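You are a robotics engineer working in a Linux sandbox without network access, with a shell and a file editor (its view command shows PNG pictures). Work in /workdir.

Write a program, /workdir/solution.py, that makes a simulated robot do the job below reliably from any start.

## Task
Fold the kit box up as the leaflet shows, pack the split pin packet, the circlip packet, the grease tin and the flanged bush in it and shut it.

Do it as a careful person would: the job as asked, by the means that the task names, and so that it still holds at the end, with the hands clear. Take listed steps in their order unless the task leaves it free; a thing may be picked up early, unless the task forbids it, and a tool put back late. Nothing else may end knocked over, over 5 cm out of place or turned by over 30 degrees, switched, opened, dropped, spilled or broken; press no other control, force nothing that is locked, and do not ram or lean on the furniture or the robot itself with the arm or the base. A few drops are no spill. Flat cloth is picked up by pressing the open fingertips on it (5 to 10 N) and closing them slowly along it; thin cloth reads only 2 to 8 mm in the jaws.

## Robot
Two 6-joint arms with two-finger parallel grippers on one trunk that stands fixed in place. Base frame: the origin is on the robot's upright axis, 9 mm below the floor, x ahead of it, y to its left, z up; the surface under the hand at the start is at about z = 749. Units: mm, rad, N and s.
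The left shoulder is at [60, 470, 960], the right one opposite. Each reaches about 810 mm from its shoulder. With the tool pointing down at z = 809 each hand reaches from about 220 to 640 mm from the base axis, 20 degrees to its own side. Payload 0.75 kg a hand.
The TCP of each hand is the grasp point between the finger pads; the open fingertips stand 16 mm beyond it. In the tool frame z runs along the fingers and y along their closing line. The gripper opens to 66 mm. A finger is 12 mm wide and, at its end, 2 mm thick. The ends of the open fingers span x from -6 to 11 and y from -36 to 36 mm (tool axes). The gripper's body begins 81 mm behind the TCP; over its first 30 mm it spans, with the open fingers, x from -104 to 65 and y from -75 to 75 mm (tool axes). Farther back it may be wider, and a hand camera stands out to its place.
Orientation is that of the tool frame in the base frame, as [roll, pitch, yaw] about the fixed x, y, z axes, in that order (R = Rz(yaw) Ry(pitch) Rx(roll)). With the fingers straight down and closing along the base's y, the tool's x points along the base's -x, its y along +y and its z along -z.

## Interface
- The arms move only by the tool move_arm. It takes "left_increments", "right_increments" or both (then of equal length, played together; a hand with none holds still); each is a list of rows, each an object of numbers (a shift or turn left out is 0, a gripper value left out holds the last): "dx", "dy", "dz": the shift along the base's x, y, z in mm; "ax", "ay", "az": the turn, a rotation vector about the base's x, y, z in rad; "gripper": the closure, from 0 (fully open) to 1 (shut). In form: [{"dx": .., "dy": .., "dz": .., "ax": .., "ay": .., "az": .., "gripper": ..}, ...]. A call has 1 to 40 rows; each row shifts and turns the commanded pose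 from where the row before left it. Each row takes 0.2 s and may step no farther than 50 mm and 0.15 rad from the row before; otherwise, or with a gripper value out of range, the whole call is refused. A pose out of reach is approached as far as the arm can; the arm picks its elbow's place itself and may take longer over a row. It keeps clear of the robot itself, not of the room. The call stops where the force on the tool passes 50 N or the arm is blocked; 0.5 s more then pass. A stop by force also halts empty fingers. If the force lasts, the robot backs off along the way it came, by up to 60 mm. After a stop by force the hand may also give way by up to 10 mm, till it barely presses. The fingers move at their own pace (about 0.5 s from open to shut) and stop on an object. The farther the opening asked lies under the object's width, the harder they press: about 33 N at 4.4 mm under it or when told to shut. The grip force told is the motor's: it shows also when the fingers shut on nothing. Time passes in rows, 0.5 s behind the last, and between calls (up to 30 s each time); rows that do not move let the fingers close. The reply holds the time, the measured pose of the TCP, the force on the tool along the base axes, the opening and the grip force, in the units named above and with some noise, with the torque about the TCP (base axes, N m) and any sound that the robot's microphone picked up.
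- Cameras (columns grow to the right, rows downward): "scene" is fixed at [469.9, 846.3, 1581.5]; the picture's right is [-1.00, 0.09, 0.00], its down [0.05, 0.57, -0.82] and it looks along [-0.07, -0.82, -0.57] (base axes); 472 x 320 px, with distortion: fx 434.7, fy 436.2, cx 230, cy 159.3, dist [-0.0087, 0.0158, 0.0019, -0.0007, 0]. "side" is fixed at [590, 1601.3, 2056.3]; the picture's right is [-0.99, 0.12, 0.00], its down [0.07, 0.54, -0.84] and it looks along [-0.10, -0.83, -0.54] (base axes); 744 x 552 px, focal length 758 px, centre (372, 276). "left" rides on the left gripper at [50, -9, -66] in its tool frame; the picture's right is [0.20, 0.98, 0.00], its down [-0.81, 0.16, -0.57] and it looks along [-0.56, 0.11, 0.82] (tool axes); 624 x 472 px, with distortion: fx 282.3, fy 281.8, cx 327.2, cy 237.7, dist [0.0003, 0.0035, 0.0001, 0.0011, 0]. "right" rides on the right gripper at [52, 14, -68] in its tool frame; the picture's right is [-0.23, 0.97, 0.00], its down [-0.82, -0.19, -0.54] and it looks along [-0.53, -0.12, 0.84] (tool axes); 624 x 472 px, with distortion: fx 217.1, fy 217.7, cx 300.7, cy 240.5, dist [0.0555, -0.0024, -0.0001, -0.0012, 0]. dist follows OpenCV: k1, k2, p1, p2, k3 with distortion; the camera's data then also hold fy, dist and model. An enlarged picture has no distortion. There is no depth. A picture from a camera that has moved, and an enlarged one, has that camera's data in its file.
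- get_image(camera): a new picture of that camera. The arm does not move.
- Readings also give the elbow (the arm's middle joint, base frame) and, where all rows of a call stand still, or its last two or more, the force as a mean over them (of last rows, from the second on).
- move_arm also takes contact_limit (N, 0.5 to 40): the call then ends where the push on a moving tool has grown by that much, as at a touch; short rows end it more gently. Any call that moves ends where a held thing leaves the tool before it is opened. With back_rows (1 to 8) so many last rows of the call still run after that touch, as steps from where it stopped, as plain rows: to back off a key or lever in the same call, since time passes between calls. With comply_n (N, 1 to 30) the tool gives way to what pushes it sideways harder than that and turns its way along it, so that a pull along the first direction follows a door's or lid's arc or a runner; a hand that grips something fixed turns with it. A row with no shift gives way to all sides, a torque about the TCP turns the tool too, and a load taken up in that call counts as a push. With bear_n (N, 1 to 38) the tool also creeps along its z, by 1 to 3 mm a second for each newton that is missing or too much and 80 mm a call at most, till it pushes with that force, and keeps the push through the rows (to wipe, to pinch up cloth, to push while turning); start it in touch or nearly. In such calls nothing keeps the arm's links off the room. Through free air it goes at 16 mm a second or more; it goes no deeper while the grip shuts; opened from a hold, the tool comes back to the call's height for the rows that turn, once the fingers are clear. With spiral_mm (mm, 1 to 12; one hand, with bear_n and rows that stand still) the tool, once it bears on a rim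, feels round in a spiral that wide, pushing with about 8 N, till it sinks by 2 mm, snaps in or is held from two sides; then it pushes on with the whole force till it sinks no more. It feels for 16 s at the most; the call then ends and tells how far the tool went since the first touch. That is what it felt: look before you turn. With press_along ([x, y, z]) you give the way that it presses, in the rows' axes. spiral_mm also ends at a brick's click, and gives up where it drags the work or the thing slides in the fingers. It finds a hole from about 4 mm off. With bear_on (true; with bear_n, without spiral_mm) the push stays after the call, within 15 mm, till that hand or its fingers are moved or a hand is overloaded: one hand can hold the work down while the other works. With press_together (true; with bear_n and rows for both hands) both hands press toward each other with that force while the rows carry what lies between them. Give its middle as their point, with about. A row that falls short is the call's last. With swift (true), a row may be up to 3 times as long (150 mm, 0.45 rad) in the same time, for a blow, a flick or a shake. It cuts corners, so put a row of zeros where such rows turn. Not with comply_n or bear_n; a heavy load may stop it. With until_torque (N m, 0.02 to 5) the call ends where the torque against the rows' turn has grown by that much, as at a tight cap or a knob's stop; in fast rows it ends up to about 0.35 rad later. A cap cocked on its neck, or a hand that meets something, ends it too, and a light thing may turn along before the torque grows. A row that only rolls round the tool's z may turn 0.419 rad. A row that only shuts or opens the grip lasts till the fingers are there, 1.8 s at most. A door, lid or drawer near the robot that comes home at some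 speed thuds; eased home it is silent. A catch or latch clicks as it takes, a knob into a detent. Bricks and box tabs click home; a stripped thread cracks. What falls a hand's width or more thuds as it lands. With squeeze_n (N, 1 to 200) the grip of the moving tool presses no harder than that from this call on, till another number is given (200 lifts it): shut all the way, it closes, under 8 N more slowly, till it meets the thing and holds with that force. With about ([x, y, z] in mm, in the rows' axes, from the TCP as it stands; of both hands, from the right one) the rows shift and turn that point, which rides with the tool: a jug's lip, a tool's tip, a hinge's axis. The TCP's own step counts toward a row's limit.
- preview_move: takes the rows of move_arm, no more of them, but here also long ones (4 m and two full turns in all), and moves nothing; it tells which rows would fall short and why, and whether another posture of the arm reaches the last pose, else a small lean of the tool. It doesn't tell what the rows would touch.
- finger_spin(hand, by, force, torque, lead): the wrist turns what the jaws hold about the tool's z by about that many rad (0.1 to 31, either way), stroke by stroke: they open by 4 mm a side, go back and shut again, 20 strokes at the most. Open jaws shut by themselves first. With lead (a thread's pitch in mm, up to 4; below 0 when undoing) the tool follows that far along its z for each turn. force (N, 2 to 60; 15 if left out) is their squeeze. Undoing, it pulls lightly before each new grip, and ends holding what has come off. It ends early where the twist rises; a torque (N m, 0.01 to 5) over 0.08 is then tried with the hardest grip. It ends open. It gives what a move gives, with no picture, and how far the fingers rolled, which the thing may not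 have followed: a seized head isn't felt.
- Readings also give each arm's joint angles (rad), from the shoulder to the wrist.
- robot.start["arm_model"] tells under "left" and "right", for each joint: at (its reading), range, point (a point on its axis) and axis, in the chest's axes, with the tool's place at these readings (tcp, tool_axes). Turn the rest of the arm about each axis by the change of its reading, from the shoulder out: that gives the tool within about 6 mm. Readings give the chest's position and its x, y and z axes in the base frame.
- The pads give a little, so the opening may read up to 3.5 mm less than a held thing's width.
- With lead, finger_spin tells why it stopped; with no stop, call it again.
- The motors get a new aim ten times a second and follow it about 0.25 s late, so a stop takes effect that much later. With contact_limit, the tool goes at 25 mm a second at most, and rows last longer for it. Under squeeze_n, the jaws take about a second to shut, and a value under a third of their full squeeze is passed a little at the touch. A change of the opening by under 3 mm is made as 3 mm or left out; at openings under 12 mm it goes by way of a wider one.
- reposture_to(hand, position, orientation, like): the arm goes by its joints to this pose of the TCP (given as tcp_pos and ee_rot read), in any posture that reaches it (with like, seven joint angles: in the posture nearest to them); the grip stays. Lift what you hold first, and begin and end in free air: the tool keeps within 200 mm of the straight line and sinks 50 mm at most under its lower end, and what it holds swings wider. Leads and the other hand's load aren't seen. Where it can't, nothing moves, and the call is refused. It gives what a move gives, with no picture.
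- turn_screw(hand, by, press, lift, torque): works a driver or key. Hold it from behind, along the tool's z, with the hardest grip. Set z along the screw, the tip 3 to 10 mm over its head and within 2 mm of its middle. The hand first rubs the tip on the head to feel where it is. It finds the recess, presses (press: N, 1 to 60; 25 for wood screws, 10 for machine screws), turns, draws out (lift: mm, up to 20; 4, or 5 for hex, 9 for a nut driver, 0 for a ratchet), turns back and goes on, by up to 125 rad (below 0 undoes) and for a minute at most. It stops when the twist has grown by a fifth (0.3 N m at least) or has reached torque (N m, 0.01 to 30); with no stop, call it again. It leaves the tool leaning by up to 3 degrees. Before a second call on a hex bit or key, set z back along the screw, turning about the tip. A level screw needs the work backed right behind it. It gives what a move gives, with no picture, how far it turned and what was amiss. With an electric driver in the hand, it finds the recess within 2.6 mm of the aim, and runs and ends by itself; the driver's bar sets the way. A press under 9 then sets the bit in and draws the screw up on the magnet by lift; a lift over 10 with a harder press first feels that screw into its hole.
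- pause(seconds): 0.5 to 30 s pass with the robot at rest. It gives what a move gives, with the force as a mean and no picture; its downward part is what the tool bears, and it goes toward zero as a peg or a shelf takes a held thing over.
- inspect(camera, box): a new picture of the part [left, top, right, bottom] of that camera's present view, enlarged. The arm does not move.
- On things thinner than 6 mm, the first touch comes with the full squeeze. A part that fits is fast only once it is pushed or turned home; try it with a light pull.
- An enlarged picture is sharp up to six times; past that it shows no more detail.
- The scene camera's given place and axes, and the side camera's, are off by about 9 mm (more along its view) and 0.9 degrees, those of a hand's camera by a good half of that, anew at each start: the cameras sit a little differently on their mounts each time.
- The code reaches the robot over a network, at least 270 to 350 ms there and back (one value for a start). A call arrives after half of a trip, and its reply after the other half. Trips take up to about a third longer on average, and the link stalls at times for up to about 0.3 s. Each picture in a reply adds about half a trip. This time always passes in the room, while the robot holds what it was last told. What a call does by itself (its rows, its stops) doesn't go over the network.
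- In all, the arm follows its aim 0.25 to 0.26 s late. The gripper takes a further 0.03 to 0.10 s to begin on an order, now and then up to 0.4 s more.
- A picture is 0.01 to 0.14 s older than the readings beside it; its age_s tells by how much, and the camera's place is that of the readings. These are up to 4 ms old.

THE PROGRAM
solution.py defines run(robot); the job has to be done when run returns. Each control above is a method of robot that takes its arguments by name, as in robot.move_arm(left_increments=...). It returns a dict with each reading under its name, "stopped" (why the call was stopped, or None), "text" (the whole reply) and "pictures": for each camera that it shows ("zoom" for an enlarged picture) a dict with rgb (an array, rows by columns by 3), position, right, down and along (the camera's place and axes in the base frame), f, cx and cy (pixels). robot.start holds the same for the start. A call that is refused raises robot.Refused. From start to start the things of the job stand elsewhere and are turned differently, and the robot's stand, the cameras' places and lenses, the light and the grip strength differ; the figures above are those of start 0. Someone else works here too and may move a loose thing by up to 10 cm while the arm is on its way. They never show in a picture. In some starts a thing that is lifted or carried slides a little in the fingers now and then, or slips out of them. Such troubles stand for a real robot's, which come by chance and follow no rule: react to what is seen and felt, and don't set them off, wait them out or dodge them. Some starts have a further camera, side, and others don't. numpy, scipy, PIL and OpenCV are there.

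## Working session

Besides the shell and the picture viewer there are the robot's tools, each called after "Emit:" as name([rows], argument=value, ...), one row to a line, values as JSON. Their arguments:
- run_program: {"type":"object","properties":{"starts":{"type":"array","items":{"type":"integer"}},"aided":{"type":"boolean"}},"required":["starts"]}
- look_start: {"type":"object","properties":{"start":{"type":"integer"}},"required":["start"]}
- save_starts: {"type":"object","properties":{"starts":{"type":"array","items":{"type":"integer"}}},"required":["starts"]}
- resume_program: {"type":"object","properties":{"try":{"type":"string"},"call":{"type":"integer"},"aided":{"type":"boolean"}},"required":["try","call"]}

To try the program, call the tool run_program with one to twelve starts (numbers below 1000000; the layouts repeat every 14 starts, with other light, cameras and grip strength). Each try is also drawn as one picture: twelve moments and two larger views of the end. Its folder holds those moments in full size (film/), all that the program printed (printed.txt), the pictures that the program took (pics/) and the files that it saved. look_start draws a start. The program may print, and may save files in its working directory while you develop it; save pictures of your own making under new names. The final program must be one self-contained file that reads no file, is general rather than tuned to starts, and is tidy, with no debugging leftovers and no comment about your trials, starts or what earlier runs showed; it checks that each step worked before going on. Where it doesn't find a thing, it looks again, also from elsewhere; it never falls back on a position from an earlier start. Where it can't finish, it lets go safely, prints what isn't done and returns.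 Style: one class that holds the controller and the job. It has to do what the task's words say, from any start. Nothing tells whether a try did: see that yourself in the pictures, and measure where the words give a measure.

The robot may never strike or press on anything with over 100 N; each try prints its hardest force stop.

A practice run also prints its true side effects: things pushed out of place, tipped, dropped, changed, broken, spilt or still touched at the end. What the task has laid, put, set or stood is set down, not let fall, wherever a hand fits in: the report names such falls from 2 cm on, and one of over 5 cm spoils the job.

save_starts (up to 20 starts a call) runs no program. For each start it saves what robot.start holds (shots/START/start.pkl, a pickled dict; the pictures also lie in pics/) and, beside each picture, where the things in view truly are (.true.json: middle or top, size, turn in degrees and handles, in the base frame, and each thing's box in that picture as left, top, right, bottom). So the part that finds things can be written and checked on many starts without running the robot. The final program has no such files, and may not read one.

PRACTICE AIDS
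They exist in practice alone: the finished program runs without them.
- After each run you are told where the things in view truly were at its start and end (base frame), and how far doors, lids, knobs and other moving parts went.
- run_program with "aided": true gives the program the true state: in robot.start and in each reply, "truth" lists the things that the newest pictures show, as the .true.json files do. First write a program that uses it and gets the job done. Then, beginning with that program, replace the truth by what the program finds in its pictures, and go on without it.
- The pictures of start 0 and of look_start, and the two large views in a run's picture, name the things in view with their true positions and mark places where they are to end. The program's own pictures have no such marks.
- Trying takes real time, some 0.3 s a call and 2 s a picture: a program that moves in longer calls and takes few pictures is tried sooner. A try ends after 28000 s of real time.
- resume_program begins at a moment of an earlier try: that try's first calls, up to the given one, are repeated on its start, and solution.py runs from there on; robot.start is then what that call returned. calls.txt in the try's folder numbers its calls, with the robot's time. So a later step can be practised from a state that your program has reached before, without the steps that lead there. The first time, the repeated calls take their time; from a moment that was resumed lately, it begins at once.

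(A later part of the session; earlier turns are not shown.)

```bash
cd /workdir; cat dev/core.py
```

```text
import copy
import itertools
import re

import cv2
import numpy as np
from scipy.ndimage import map_coordinates
from scipy.optimize import least_squares
from scipy.signal import fftconvolve
from scipy.spatial import ConvexHull
from scipy.spatial.transform import Rotation

inv, norm, rad, deg = np.linalg.inv, np.linalg.norm, np.radians, np.degrees
EX, EY, EZ = np.eye(3)


def rx(a):
    c, s = np.cos(a), np.sin(a)
    return np.array([[1, 0, 0], [0, c, -s], [0, s, c]])


def ry(a):
    c, s = np.cos(a), np.sin(a)
    return np.array([[c, 0, s], [0, 1, 0], [-s, 0, c]])


def rz(a):
    c, s = np.cos(a), np.sin(a)
    return np.array([[c, -s, 0], [s, c, 0], [0, 0, 1]])


def turn(vector):
    return cv2.Rodrigues(np.array(vector, float))[0]


def turn_of(matrix):
    return Rotation.from_matrix(matrix).as_rotvec()


def pose(rotation=None, place=(0, 0, 0)):
    frame = np.eye(4)
    frame[:3, 3] = place
    if rotation is not None:
        frame[:3, :3] = rotation
    return frame


def put(frame, points):
    return np.asarray(points, float) @ frame[:3, :3].T + frame[:3, 3]


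def unit(vector):
    vector = np.asarray(vector, float)
    return vector / np.maximum(norm(vector, axis=-1, keepdims=True), 1e-9)


def heading(frame):
    return np.arctan2(frame[1, 0], frame[0, 0])


def blend(first, second, share):
    swing = turn(share * turn_of(second[:3, :3] @ first[:3, :3].T))
    return pose(swing @ first[:3, :3], first[:3, 3] + share * (second[:3, 3] - first[:3, 3]))


def lattice(spans, step):
    axes = [np.linspace(low, high, int(np.ceil((high - low) / step)) + 1) for low, high in spans]
    return np.stack(np.meshgrid(*axes, indexing='ij'), -1).reshape(-1, len(spans))


def sample(image, pixels):
    return map_coordinates(image, [pixels[..., 1], pixels[..., 0]], order=1, mode='constant')


# The arms. Joint angles are mirrored for the left arm so that both share one model.
HANDS = {'left': -1, 'right': 1}
OTHER = {'left': 'right', 'right': 'left'}
UPPER_ARM, FOREARM, HAND = np.array([59.55, 0, 300]), 300.0, 199.8
LOW = np.array([-3.05, -1.81, 0.25, -3.05, -1.83, -3.05])
HIGH = np.array([3.05, 1.22, 3.10, 3.05, 2.19, 3.05])
GIVE = np.array([18, 4, 4, 40, 15, 40]) * 1e-3      # rad per N m
TIP = pose(place=(4.2, 0, 16))                         # the fingertips in the tool frame
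OPEN = 66.0
FINGER = np.array([(x, y, z) for z, xs, ys in (
    (16, (-2, 10), (0, 2)), (-32, (-18, 21), (3, 22)), (-50, (-25, 29), (5, 26)),
    (-62, (-25, 27), (5, 26)), (-80, (-20, 15), (5, 26))) for x in xs for y in ys], float)
FINGER_FACES = np.unique(ConvexHull(FINGER).equations.round(3), axis=0)
BLOCKS = np.array([((-38, 32), (-75, 75), (-112, -81)), ((-106, -30), (-25, 25), (-135, -84)),
                   ((-32, 32), (-38, 38), (-225, -110)), ((36, 68), (-32, 32), (-92, -56))], float)
BALL = 34 * np.r_[np.eye(3), -np.eye(3), unit(list(itertools.product((1, -1), repeat=3)))]
SHELL = np.concatenate([lattice(block, 30) for block in BLOCKS])

# The blank, in its own frame: x to the right, y toward the lid, z up from the bench.
# Each panel: its parent, a point on its crease, the crease's axis and its outline.
CARD = 3.0
BENCH = 742.0                                          # a first guess; the cameras measure it


def both_halves(half):
    return half + [(-x, y) for x, y in reversed(half)]


PANELS = {
    'floor': (None, None, None, both_halves([(101.5, -71.5), (101.5, 71.5)])),
    'front': ('floor', (0, -71.5), -EX, both_halves([(103, -120.7), (103, -77.5), (101.5, -71.5)])),
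    'top': ('front', (0, -120.7), -EX, both_halves([(99, -127.7), (99, -120.7)])),
    'inner': ('top', (0, -127.7), -EX, both_halves(
        [(39, -174.8), (41, -177.7), (71, -177.7), (73, -174.8), (96.4, -174.8), (99, -127.7)])),
    'back': ('floor', (0, 71.5), EX, both_halves([(101.3, 71.5), (101.3, 120.7)])),
    'lid': ('back', (0, 120.7), EX, both_halves([(97, 120.7), (97, 254.2)])),
    'flap': ('lid', (0, 254.2), EX, both_halves([(92.4, 254.2), (80.3, 294.3)])),
}
for _s in (1, -1):
    for _name, _parent, _point, _axis, _outline in (
            ('side', 'floor', (101.5, 0), -_s * EY,
             [(101.5, -68.2), (150.7, -68.2), (150.7, 68.2), (101.5, 68.2)]),
            ('front ear', ('side', _s), (126.7, -68.2), -EX,
             [(104.5, -128.4), (138.8, -128.4), (148.7, -108.3), (148.7, -68.2), (104.5, -68.2)]),
            ('back ear', ('side', _s), (126.7, 68.2), EX,
             [(104.5, 68.2), (148.7, 68.2), (148.7, 104.3), (138.8, 124.5), (104.5, 124.5)]),
            ('wing', 'lid', (97, 187), -_s * EY,
             [(97, 126.8), (104.2, 128), (113.4, 133.7), (122.6, 144.1), (130.6, 157.1),
              (137.8, 171.3), (137.8, 231.2), (97, 247.3)])):
        PANELS[_name, _s] = (_parent, (_s * _point[0], _point[1]), _axis,
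                             [(_s * x, y) for x, y in _outline][::_s])
CREASES = [name for name in PANELS if name != 'floor']


class Core:
    """Controller."""
    squeeze = 200
    dry = clicked = False

    def __init__(self, robot):
        self.robot = robot
        self.now = robot.start
        chest = np.array(robot.start['chest position'])
        self.shoulder = {h: chest + robot.start['arm_model'][h]['point'][1] for h in HANDS}
        self.zero = {h: np.zeros(6) for h in HANDS}          # true joint angles less the readings
        self.mount = {}                                      # each hand camera in its tool frame
        self.aim = {h: self.reading(h) for h in HANDS}       # the commanded pose, as summed up here
        self.drift = {h: np.zeros(6) for h in HANDS}         # the way each joint last moved
        self.push = {h: np.zeros(3) for h in HANDS}
        self.width = {h: self.now[h + '_gripper_width'] for h in HANDS}
        self.goal = {h: self.joints(h) for h in HANDS}
        self.lag, self.lag_spread = {}, {}
        for hand in HANDS:
            self.lag[hand] = np.r_[0, 0, 8, 0, 0, 0, 2.5, 2, 6, 1.5, 3, 4, 2, 4, 2, 1.4, np.zeros(6)]
            spread = np.r_[3, 3, 4, 15, 15, 8, .5, .5, 5, 1, 2, 2, 1, 2, 1, .4, np.ones(6)]
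            self.lag_spread[hand] = np.diag(spread ** 2)
            self.mount[hand] = inv(self.reading(hand)) @ self.lens_pose(robot.start['pictures'][hand])
        self.fixed = {name: self.lens_pose(shot) for name, shot in robot.start['pictures'].items()
                      if name not in HANDS}
        self.lens = {name: {k: v for k, v in shot.items() if k != 'rgb'}
                     for name, shot in robot.start['pictures'].items()}
        self.box = None
        self.fold = dict.fromkeys(CREASES, 0.0)

    # ------------------------------------------------------------------ kinematics

    def chain(self, hand, q):
        """The joints' axes, a point on each axis, and the tool frame."""
        waist = rz(q[0])
        elbow = self.shoulder[hand] + waist @ ry(q[1]) @ UPPER_ARM
        fore = waist @ ry(q[1] + q[2]) @ rz(q[3])
        wrist = elbow + FOREARM * fore[:, 2]
        tool = fore @ ry(q[4]) @ rz(q[5])
        axes = np.array([EZ, waist[:, 1], waist[:, 1], fore[:, 2], fore[:, 1], tool[:, 2]])
        points = np.array([self.shoulder[hand]] * 2 + [elbow] + [wrist] * 3)
        return axes, points, pose(tool, wrist + HAND * tool[:, 2])

    def solve(self, hand, tool, near):
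        """The joint angles nearest to `near` for a tool frame; out of reach, the stretched arm."""
        wrist = tool[:3, 3] - HAND * tool[:3, 2] - self.shoulder[hand]
        upper, crank = norm(UPPER_ARM), np.arctan2(UPPER_ARM[0], UPPER_ARM[2])
        bend = np.arccos(np.clip((wrist @ wrist - upper ** 2 - FOREARM ** 2) / (2 * upper * FOREARM), -1, 1))
        lean = (np.arctan2(np.hypot(*wrist[:2]), wrist[2])
                - np.arctan2(FOREARM * np.sin(bend), upper + FOREARM * np.cos(bend)))
        waist = np.arctan2(wrist[1], wrist[0])
        m = (rz(waist) @ ry(lean + bend)).T @ tool[:3, :3]
        q = np.array([waist, lean - crank, bend + crank, np.arctan2(m[1, 2], m[0, 2]),
                      np.arccos(np.clip(m[2, 2], -1, 1)), np.arctan2(m[2, 1], -m[2, 0])])
        if near is None:
            return q
        flipped = q + [0, 0, 0, np.pi, -2 * q[4], np.pi]
        options = [near + (x - near + np.pi) % (2 * np.pi) - np.pi for x in (q, flipped)]
        return min(options, key=lambda x: np.abs(x - near).sum())

    def reading(self, hand):
        return pose(Rotation.from_euler('xyz', self.now[hand + '_ee_rot']).as_matrix(),
                    self.now[hand + '_tcp_pos'])

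    def joints(self, hand):
        if self.dry:
            return self.goal[hand]
        s = HANDS[hand]
        told = np.delete(self.now[hand + '_joint angles'], 2) * [s, 1, 1, s, 1, s]
        tool = self.reading(hand)
        axes, points, model = self.chain(hand, told)
        miss = np.r_[(tool[:3, 3] - model[:3, 3]) / .1, turn_of(tool[:3, :3] @ model[:3, :3].T) / 1e-3]
        slope = np.r_[np.cross(axes, model[:3, 3] - points).T / .1, axes.T / 1e-3]
        return told + np.linalg.solve(slope.T @ slope + np.eye(6) / 7e-4 ** 2, slope.T @ miss)

    def tip_at(self, hand, q):
        return self.chain(hand, q + self.zero[hand])[2] @ TIP

    def joints_for(self, hand, tip, near):
        zero = self.zero[hand]
        return self.solve(hand, tip @ inv(TIP), None if near is None else near + zero) - zero

    def tip(self, hand):
        """Where the fingertips truly are."""
        return self.tip_at(hand, self.joints(hand))

    def wanted(self, hand):
        """Where the fingertips were last sent."""
        return self.tip_at(hand, self.goal[hand])

    # ------------------------------------------------------------------ motion

    def lag_terms(self, hand, q, drift, relief=0):
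        """Maps the lag model (aim offset, sag, friction, local rest) to each joint's lag in rad."""
        axes, points, tool = self.chain(hand, q)
        weights = ((1, .79, .27 * points[1] + .73 * points[2]), (2, .73, .37 * points[2] + .63 * points[3]),
                   (5, .96, put(tool, (-15, 0, -106))))
        load = np.zeros(6)
        for last, mass, place in weights:
            load[:last + 1] += (np.cross(place - points, -9.81e-3 * mass * EZ) * axes).sum(1)[:last + 1]
        slope = np.r_[np.cross(axes, tool[:3, 3] - points).T * 1e-3, axes.T * .2]
        offset = np.linalg.solve(slope.T @ slope + 1e-4 * np.eye(6), slope.T) * [1, 1, 1, .2, .2, .2]
        return 1e-3 * np.c_[offset, np.diag(load)[:, [1, 2, 4]], -np.diag(drift),
                            -np.eye(6)[1] * drift * np.abs(load - relief), np.eye(6)]

    def learn_lag(self, hand, travel):
        """Kalman update of the lag model from an arm at rest in free air."""
        q = self.joints(hand)
        terms = self.lag_terms(hand, q, self.drift[hand])
        axes, points, tool = self.chain(hand, q)
        slope = np.r_[np.cross(axes, tool[:3, 3] - points).T / .6, axes.T / 4e-3]
        miss = slope @ (q - self.solve(hand, self.aim[hand], q) - terms @ self.lag[hand])
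        terms = slope @ terms
        spread = self.lag_spread[hand]
        spread[-6:, -6:] += np.diag([1, 2, 3, 2, 2, 2]) ** 2 * min(1, .1 + 3 * travel)
        gain = spread @ terms.T @ inv(terms @ spread @ terms.T + np.eye(6))
        self.lag[hand] = self.lag[hand] + gain @ miss
        self.lag_spread[hand] = spread - gain @ terms @ spread

    def row(self, hand, q, push, width):
        """The rows that bring the joints to q, with the fingertips pushing as asked."""
        self.drift[hand] = np.clip(self.drift[hand] + (q - self.goal[hand]) / 8e-4, -1, 1)
        self.goal[hand], self.push[hand], self.width[hand] = q, push, width
        axes, points, tool = self.chain(hand, q)
        torque = np.cross(axes, (tool @ TIP)[:3, 3] - points) @ push * 1e-3
        order = q - self.lag_terms(hand, q, self.drift[hand], torque) @ self.lag[hand] + GIVE * torque
        aim, last = self.chain(hand, order)[2], self.aim[hand]
        self.aim[hand] = aim
        step = np.r_[aim[:3, 3] - last[:3, 3], turn_of(aim[:3, :3] @ last[:3, :3].T)]
        row = dict(zip(('dx', 'dy', 'dz', 'ax', 'ay', 'az'), step.tolist()))
        return dict(row, gripper=float(np.clip(1 - width / OPEN, 0, 1)))

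    def play(self, tracks, free=True):
        """Plays one list of (joints, push, width) for each hand, a row for each entry."""
        if self.dry:
            for hand, track in tracks.items():
                self.goal[hand], self.push[hand], self.width[hand] = track[-1]
            return
        before, length, done = dict(self.goal), max(map(len, tracks.values())), 0
        while done < length:
            count = -(-(length - done) // -(-(length - done) // 40))
            rows = {hand + '_increments': [self.row(hand, *track[min(done + k, len(track) - 1)]) for k in range(count)]
                    for hand, track in tracks.items()}
            self.now = self.robot.move_arm(**rows, squeeze_n=self.squeeze)
            self.clicked |= 'click' in self.now['text']
            fault = self.now['stopped'] or next((key for key in self.now if 'out of reach' in key), None)
            if fault:
                for hand in tracks:
                    self.resume(hand)
                slip = re.search(r'row (\d+).*left the tool', fault)
                if not slip:
                    raise RuntimeError(f'a move fell short ({fault})')
                print('  slip stop', slip[1])
                count = int(slip[1]) - (done + int(slip[1]) == length)
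            done += count
        for hand in tracks:
            if free and norm(self.push[hand]) < .01:
                self.learn_lag(hand, np.abs(self.goal[hand] - before[hand]).max())

    def resume(self, hand):
        """After a stop the commanded pose is unknown: take it up again from the readings."""
        self.row(hand, self.joints(hand), np.zeros(3), self.width[hand])
        self.lag_spread[hand][:6, :6] += np.diag([6, 6, 6, 20, 20, 20]) ** 2

    def track(self, hand, tips, speed, push=None, width=None):
        """Rows through the fingertip poses, eased in and out; push and width change on the way."""
        rate, last = min(.55, speed / 60), self.wanted(hand)
        postures, places, times = [self.goal[hand]], [-1], [0]
        for index, tip in enumerate(tips):
            length, angle = norm(tip[:3, 3] - last[:3, 3]), norm(turn_of(tip[:3, :3] @ last[:3, :3].T))
            count = int(max(length / 8, angle / .03)) + 1
            for share in np.arange(1, count + 1) / count:
                q = self.joints_for(hand, blend(last, tip, share), postures[-1])
                times.append(times[-1] + max(length / count / speed, angle / count / rate,
                                             np.abs(q - postures[-1]).max() / rate / 1.2, 1e-3))
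                postures.append(q)
                places.append(index - 1 + share)
            last = tip
        postures = np.array(postures)
        if (postures[1:] < LOW).any() or (postures[1:] > HIGH).any():
            raise RuntimeError(f'the {hand} hand cannot reach')
< truncated lines 310-385 >
...else:
            shot['pose'] = self.fixed[camera]
        image = shot['rgb'].astype('f4')
        shot['tan'] = cv2.GaussianBlur(image[..., 0] - image[..., 2], (0, 0), .8)
        shot['hue'] = cv2.GaussianBlur(shot['tan'] / (image.sum(2) + 60), (0, 0), 1.5)
        shot['light'] = np.log(cv2.GaussianBlur(image.sum(2), (0, 0), .7) + 30)
        hidden = np.zeros(image.shape[:2], 'u1')
        for hand in HANDS:
            lumps = self.hulls(hand, self.joints(hand), self.now[hand + '_gripper_width'])
            for lump in lumps[:2] if hand == camera else lumps:
                lump = put(inv(shot['pose']), lump)
                if lump[:, 2].max() > 20:
                    lump[:, 2] = np.maximum(lump[:, 2], 3)
                    corners = np.clip(self.pixels(shot, lump), -2e4, 2e4).astype('i4')
                    cv2.fillConvexPoly(hidden, cv2.convexHull(corners), 1)
        hidden[[0, -1]] = hidden[:, [0, -1]] = 1
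        shot['free'] = 1 - cv2.dilate(hidden, np.ones((9, 9))).astype('f4')
        return shot

    def seen_on(self, shot, layer, points):
        """A layer of a picture at points in the room, and whether they are in sight."""
        local = put(inv(shot['pose']), points)
        spots = self.pixels(shot, local)
        return sample(shot[layer], spots), (sample(shot['free'], spots) > .99) & (local[..., 2] > 0)

    def search(self, shots, layer, contrast, points, ways, spans, yaws, step, order=1):
        """The level pose at which a layer falls off most along `ways` at `points`, and the share that does.

        With order 2 a rise counts as much as a fall."""
        xs, ys = (np.arange(low, high, step) for low, high in spans)
        fields = {}
        for level in np.unique(points[:, 2]):
            grid = np.stack(np.meshgrid(xs, ys, level, indexing='ij'), -1)[:, :, 0]
            total, count = 0, 0
            for shot in shots:
                view, sight = self.seen_on(shot, layer, grid)
                sight = cv2.erode(sight.astype('u1'), np.ones((5, 5)))
                slope = -np.tensordot([1, 1j], np.gradient(cv2.GaussianBlur(view, (0, 0), .8)), 1)
                total, count = total + sight * (slope / np.hypot(np.abs(slope), contrast)) ** order, count + sight
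            fields[level] = total / np.maximum(count, len(shots) ** .5)
        size, best = int(norm(points[:, :2], axis=1).max() / step) + 1, (-1, None)
        for yaw in yaws:
            cells = size - np.rint((points @ rz(yaw).T)[:, :2] / step).astype(int)
            weights = np.conj((ways @ rz(yaw).T)[:, :2] @ [1, 1j]) ** order / len(points)
            score = 0
            for level, field in fields.items():
                kernel, own = np.zeros((2 * size + 1,) * 2, complex), points[:, 2] == level
                np.add.at(kernel, tuple(cells[own].T), weights[own])
                score = score + fftconvolve(field, kernel, 'same').real
            if score.max() > best[0]:
                i, j = np.unravel_index(score.argmax(), score.shape)
                best = score.max(), pose(rz(yaw), (xs[i], ys[j], 0))
        return best

    # ------------------------------------------------------------------ the card in pictures

    @staticmethod
    def frames(fold):
        """Takes each panel from the flat blank to its folded place."""
        frames = {'floor': np.eye(4)}
        for name in CREASES:
            parent, point, axis, _ = PANELS[name]
            swing, point = turn(axis * rad(fold[name])), np.array([*point, CARD / 2])
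            frames[name] = frames[parent] @ pose(swing, point - swing @ point)
        return frames

    @staticmethod
    def hits(frames, eye, points):
        """How far along each ray from the eye (1 at its point) the card is first met."""
        first = np.full(len(points), np.inf)
        for name, frame in frames.items():
            back = inv(frame)
            start = put(back, eye)
            rays = put(back, points) - start
            share = ((CARD if start[2] > 0 else 0) - start[2]) / np.where(np.abs(rays[:, 2]) < 1e-9, 1e-9, rays[:, 2])
            spots = start[:2] + share[:, None] * rays[:, :2]
            ring = cv2.convexHull(np.array(PANELS[name][3], 'f4'))[:, 0]
            sides, offsets = np.roll(ring, -1, 0) - ring, spots[:, None] - ring
            inside = (sides[:, 0] * offsets[..., 1] - sides[:, 1] * offsets[..., 0] > -.5 * norm(sides, axis=1)).all(1)
            first = np.where(inside & (share > 0), np.minimum(first, share), first)
        return first

    def rims(self, shot, box, fold, step=5):
        """Points where a face of the card should be seen to end: panel, flat point, way out."""
        frames, eye = self.frames(fold), put(inv(box), shot['pose'][:3, 3])
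        owner, flat, outward, cut = [], [], [], []
        for index, (name, panel) in enumerate(PANELS.items()):
            seen_from = put(inv(frames[name]), eye)
            creases = [p for key, p in PANELS.items() if p[0] == name or key == name != 'floor']
            ring = np.c_[panel[3], np.full(len(panel[3]), CARD if seen_from[2] > 0 else 0)]
            for a, b in zip(ring, np.roll(ring, -1, 0)):
                length, way, sight = norm(b - a), unit(b - a), unit(seen_from - (a + b) / 2)
                if length < 8 or abs(sight[2]) < .15:
                    continue
                out = np.cross(way, EZ)
                creased = any(abs(p[2] @ way) > .99 and abs((a[:2] - p[1]) @ out[:2]) < 1 for p in creases)
                for along in np.linspace(2.5, length - 2.5, int(length / step) + 1):
                    owner.append(index)
                    flat.append(a + along * way)
                    outward.append(out)
                    cut.append(not creased and CARD * (sight @ out) * shot['f'] > 1.5 * norm(seen_from - a))
        owner, flat, outward, cut = map(np.array, (owner, flat, outward, cut))
        points = self.folded(frames, owner, flat)
        far = norm(points - eye, axis=1)
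        clear = self.hits(frames, eye, self.folded(frames, owner, flat - 2 * outward)) > 1 - 2 / far
        clear &= self.hits(frames, eye, points) > 1 - 2 / far
        alone = np.all([np.isinf(self.hits(frames, eye, self.folded(frames, owner, flat + d * outward)))
                        for d in (3, 7)], 0)
        local = put(inv(shot['pose']) @ box, points)
        keep = clear & (cut | alone) & (local[:, 2] > .55 * norm(local[:, :2], axis=1))
        return owner[keep], flat[keep], outward[keep]

    @staticmethod
    def folded(frames, owner, flat):
        stack = np.array([frames[name] for name in PANELS])[owner]
        return np.einsum('nij,nj->ni', stack[:, :3, :3], flat) + stack[:, :3, 3]

    def match(self, shot, box, fold, reach):
        """Looks across each expected rim, `reach` pixels either way, for the end of the card's colour."""
        owner, flat, outward = self.rims(shot, box, fold)
        frames, view = self.frames(fold), inv(shot['pose']) @ box
        spot, ahead, beyond = (self.pixels(shot, put(view, self.folded(frames, owner, flat + d)))
                               for d in (0, np.cross(outward, EZ), outward))
        across = unit((ahead - spot)[:, ::-1] * [1, -1])
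        across *= np.sign((across * (beyond - spot)).sum(1))[:, None]
        steps = np.arange(-reach - 1, reach + 1.1, .5)
        line = spot[:, None] + across[:, None] * steps[:, None]
        tan = sample(shot['tan'], line)
        fall = (tan[:, :-2] - tan[:, 2:]) * (sample(shot['free'], line)[:, 1:-1] > .99)
        peak = (fall * (1 - .5 * (steps[1:-1] / (reach + 1)) ** 2))[:, 1:-1].argmax(1) + 1
        a, b, c = (fall[np.arange(len(spot)), peak + k] for k in (-1, 0, 1))
        shift = steps[peak + 1] + np.clip(.25 * (a - c) / np.minimum(a - 2 * b + c, -1e-6), -.5, .5)
        sought = sample(shot['free'], spot) > .99
        found = sought & (b > 3) & (b >= a) & (b >= c)
        return dict(owner=owner[found], flat=flat[found], across=across[found], sought=owner[sought], strength=b[found],
                    spot=(spot + across * shift[:, None])[found])

    def misses(self, shot, found, view, frames):
        """How many pixels each matched rim lies from where a model puts it."""
        model = self.pixels(shot, put(view, self.folded(frames, found['owner'], found['flat'])))
        return ((model - found['spot']) * found['across']).sum(1)

    def align(self, shot, slack):
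        """The camera's pose from the flat blank, starting up to `slack` rad off."""
        _, flat, outward = self.rims(shot, self.box, self.fold, step=8)
        view, frames = inv(shot['pose']) @ self.box, self.frames(self.fold)
        grid = np.arange(-slack, slack + 1e-6, 4 / shot['f'])
        swings = Rotation.from_rotvec(list(itertools.product(grid, grid, np.linspace(-.6, .6, 5) * slack))).as_matrix()
        inner, outer = (self.pixels(shot, put(view, flat + d * outward) @ swings.transpose(0, 2, 1)) for d in (-4, 4))
        score = (np.clip(sample(shot['hue'], inner) - sample(shot['hue'], outer), -.06, .06)
                 * sample(shot['free'], inner) * sample(shot['free'], outer)).sum(1)
        shot['pose'] = shot['pose'] @ pose(swings[score.argmax()].T)
        for reach in (10, 5, 3, 2):
            found, start = self.match(shot, self.box, self.fold, reach), shot['pose']

            def moved(x):
                return start @ pose(turn(x[:3] / 200), x[3:])
            fit = least_squares(lambda x: np.r_[self.misses(shot, found, inv(moved(x)) @ self.box, frames), x * .03],
                                np.zeros(6), loss='cauchy', f_scale=reach / 5)
            shot['pose'] = moved(fit.x)
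        shot['weight'] = np.linalg.cholesky(inv(.4 * inv(fit.jac.T @ fit.jac + 1e-4 * np.eye(6)) + .1 * np.eye(6))).T
        good = (np.abs(fit.fun[:-6]) < .8).sum()
        return good > 50 and good > .6 * len(found['sought'])

    # ------------------------------------------------------------------ calibration

    def park(self, hand):
        """Lifts the hand and draws it back to its own side."""
        self.swing(hand, np.array([.3 * HANDS[hand] - .25 * (hand == 'left'), -.2, 1.85, 0, 1.45, 0]))

    def find_blank(self):
        """The flat blank's rough pose, from whichever camera shows it best."""
        _, flat, outward = self.rims(dict(pose=pose(rx(np.pi), (0, 0, 5e3)), f=1), np.eye(4), self.fold, step=8)
        for waist in (None, .5, .9, .2):
            if waist is not None:
                self.swing('right', np.array([waist, -.2, 1.5, 0, 1.75, 0]))
            finds = []
            for camera in ('right', *self.fixed):
                shot = self.shoot(camera)
                finds.append((*self.search([shot], 'hue', .01, flat * [1, 1, 0] + BENCH * EZ, outward,
                                           ((-100, 900), (-750, 500)), rad(np.arange(0, 360, 4)), 8), shot))
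            for share, place, shot in sorted(finds, key=lambda find: -find[0]):
                self.box = place @ pose(place=BENCH * EZ)
                if share > .25 and self.align(shot, .06):
                    print('blank', shot['name'], round(share, 2))
                    return
        raise RuntimeError('the blank is not to be seen')

    def viewpoints(self, hand, count):
        """Postures that look at the blank and between them pin down the joints' zero errors."""
        random, middle = np.random.default_rng(0), put(self.box, (0, 40, 0))
        bearing = np.arctan2(*(middle - self.shoulder[hand])[1::-1])
        options = []
        for _ in range(4000):
            lean = turn((random.uniform(-.7, .7), random.uniform(-.9, .35), 0))
            tool = rz(bearing) @ lean @ rz(random.uniform(-1.7, 1.7)) @ ry(np.pi)
            sight = tool @ self.mount[hand][:3, :3] @ unit((0, -.35, 1))
            place = middle - sight * random.uniform(200, 340) - tool @ self.mount[hand][:3, 3]
            q = self.solve(hand, pose(tool, place), None)
            wrist = place - HAND * tool[:, 2]
            if (q[2] > .55 and .45 < q[4] < 2 and abs(q[3]) < 1.3 and abs(q[5]) < 2 and sight[2] < -.6
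                    and place[2] > middle[2] + 110 and min(place[0], wrist[0]) > 260
                    and put(inv(self.box), wrist)[1] < 200):
                axes, points, frame = self.chain(hand, q)
                eye = put(frame, self.mount[hand][:3, 3])
                axes, points = np.r_[axes, tool.T, [EZ]], np.r_[points, [eye] * 3, [middle]]
                slope = np.c_[np.r_[np.cross(axes, eye - points).T, 200 * axes.T] * .03,
                              np.r_[np.c_[tool, np.eye(3)], np.zeros((3, 6))] * 5]
                options.append((q, slope.T @ slope))
                if len(options) == 150:
                    break
        known, chosen = np.eye(16), []
        for _ in range(min(count, len(options))):
            q, gain = options.pop(int(np.argmax([np.linalg.slogdet(known + gain)[1] for _, gain in options])))
            known = known + gain
            chosen.append(q)
        return sorted(chosen, key=lambda q: q[5])

    def calibrate(self):
        """Finds the joints' zero errors, the cameras' seats and the blank's pose in one fit."""
        told, rough, views, shots = dict(self.mount), self.box, [], []
        spread = np.r_[np.tile([.03, .015, .02, .05, .05, .05, .008, .008, .008, 4, 4, 4], 2), .1, 30, 30, 20]

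        def unpack(x):
            x = x * spread
            for k, hand in enumerate(HANDS):
                own = x[12 * k:12 * k + 12]
                self.zero[hand], self.mount[hand] = own[:6], told[hand] @ pose(turn(own[6:9]), own[9:])
            self.box = rough @ pose(rz(x[24]), x[25:])

        def errors(x):
            unpack(x)
            parts = [x]
            for hand, q, seen, weight in views:
                gap = inv(self.box @ seen) @ self.chain(hand, q + self.zero[hand])[2] @ self.mount[hand]
                parts.append(weight @ np.r_[200 * turn_of(gap[:3, :3]), gap[:3, 3]])
            return np.concatenate(parts)

        x = np.zeros(len(spread))
        for hand in ('right', 'left'):
            for q in self.viewpoints(hand, 9):
                self.swing(hand, q, width=OPEN)
                self.wait(.5)
                shot = self.shoot(hand)
                shots.append(shot)
                if self.align(shot, np.interp(sum(view[0] == hand for view in views), (0, 1, 3, 4), (.22, .14, .14, .05))):
                    views.append((hand, shot['q'], inv(self.box) @ shot['pose'], shot['weight']))
                    x = least_squares(errors, x, loss='soft_l1', f_scale=2, max_nfev=15).x
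                    unpack(x)
            self.park(hand)
        rest = errors(x)[len(x):].reshape(-1, 6)
        print('calibration', len(views), np.round(norm(rest, axis=1), 1))
        for camera in self.fixed:
            shot = self.shoot(camera, put(self.box, (0, 50, 0)), 240)
            if self.align(shot, .04):
                self.fixed[camera] = shot['pose']
            else:
                print('no fit', camera)
        return shots
```

```bash
cd /workdir; sed -n 305,390p dev/core.py
```

```text
                places.append(index - 1 + share)
            last = tip
        postures = np.array(postures)
        if (postures[1:] < LOW).any() or (postures[1:] > HIGH).any():
            raise RuntimeError(f'the {hand} hand cannot reach')
        count = int(np.ceil(times[-1] / .2)) + 2
        pace = np.minimum(1, np.minimum(np.arange(1, count + 1) / 2, np.arange(count, 0, -1) / 3))
        pushes = np.vstack([self.push[hand], self.push[hand] if push is None else push])
        widths = np.atleast_1d(self.width[hand] if width is None else width)
        rows = []
        for share in np.cumsum(pace) / pace.sum():
            place = np.interp(share * times[-1], times, places)
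            stage = share if len(pushes) == 2 else place + 1
            rows.append((np.array([np.interp(share * times[-1], times, column) for column in postures.T]),
                         np.array([np.interp(stage, np.arange(len(pushes)), column) for column in pushes.T]),
                         np.interp(place, np.arange(len(widths)), widths)))
        return rows

    def move(self, hand, *tips, speed=100, push=None, width=None, free=True):
        self.play({hand: self.track(hand, tips or [self.wanted(hand)], speed, push, width)}, free)

    def settle(self, hand, within=1.0):
        for _ in range(3):
            if norm(self.tip(hand)[:3, 3] - self.wanted(hand)[:3, 3]) < within:
                break
            goal, self.goal[hand] = self.goal[hand], self.joints(hand)
            self.play({hand: [(goal, self.push[hand], self.width[hand])]})

    def wait(self, seconds):
        if not self.dry:
            self.now = self.robot.pause(seconds=seconds)

    def swing(self, hand, q, width=None):
        """Goes through free air by the joints."""
        start = self.goal[hand]
        tips = [self.tip_at(hand, start + share * (q - start)) for share in np.linspace(0, 1, 13)[1:]]
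        self.move(hand, *tips, speed=170, width=width)

    # ------------------------------------------------------------------ cameras

    @staticmethod
    def lens_pose(shot):
        u, _, v = np.linalg.svd(np.c_[shot['right'], shot['down'], shot['along']])
        return pose(u @ v, shot['position'])

    @staticmethod
    def pixels(shot, points):
        """Projects points given in the camera's frame."""
        depth = np.maximum(points[..., 2], 1e-3)
        x, y = points[..., 0] / depth, points[..., 1] / depth
        k = shot.get('dist', np.zeros(5))
        r = np.minimum(x * x + y * y, 3.5)
        gain = 1 + r * (k[0] + r * (k[1] + r * k[4]))
        a, b = np.clip(x, -2, 2), np.clip(y, -2, 2)
        u = x * gain + 2 * k[2] * a * b + k[3] * (r + 2 * a * a)
        v = y * gain + 2 * k[3] * a * b + k[2] * (r + 2 * b * b)
        return np.stack([shot['f'] * u + shot['cx'], shot.get('fy', shot['f']) * v + shot['cy']], -1)

    def hulls(self, hand, q, width):
        """The arm as convex lumps, each given by its corners."""
        _, points, tool = self.chain(hand, q + self.zero[hand])
        return ([put(tool, (FINGER + width / 2 * EY) * [1, s, 1]) for s in (1, -1)]
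                + [put(tool, list(itertools.product(*block))) for block in BLOCKS]
                + [np.r_[points[k] + BALL, points[k + 1] + BALL] for k in (1, 2)])

    def shoot(self, camera, about=None, radius=200):
        """A picture with its true camera pose and a mask of what the arms leave in sight."""
        if about is None:
            shot = dict(self.robot.get_image(camera=camera)['pictures'][camera])
        else:
            lens = self.lens[camera]
            centre = put(inv(self.fixed[camera]), about)
            middle, reach = self.pixels(lens, centre), lens['f'] * radius / centre[2] * np.array([1.25, .85])
            size = 2 * np.array([lens['cx'], lens['cy']])
            frame = np.r_[np.clip(middle - reach, 0, size - 40), np.clip(middle + reach, 30, size - 10)]
            shot = dict(self.robot.inspect(camera=camera, box=[int(v) for v in frame])['pictures']['zoom'])
        shot['name'] = camera
        if camera in HANDS:
            shot['q'] = self.joints(camera)
            shot['pose'] = self.chain(camera, shot['q'] + self.zero[camera])[2] @ self.mount[camera]
        else:
            shot['pose'] = self.fixed[camera]
        image = shot['rgb'].astype('f4')
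        shot['tan'] = cv2.GaussianBlur(image[..., 0] - image[..., 2], (0, 0), .8)
        shot['hue'] = cv2.GaussianBlur(shot['tan'] / (image.sum(2) + 60), (0, 0), 1.5)
        shot['light'] = np.log(cv2.GaussianBlur(image.sum(2), (0, 0), .7) + 30)
```

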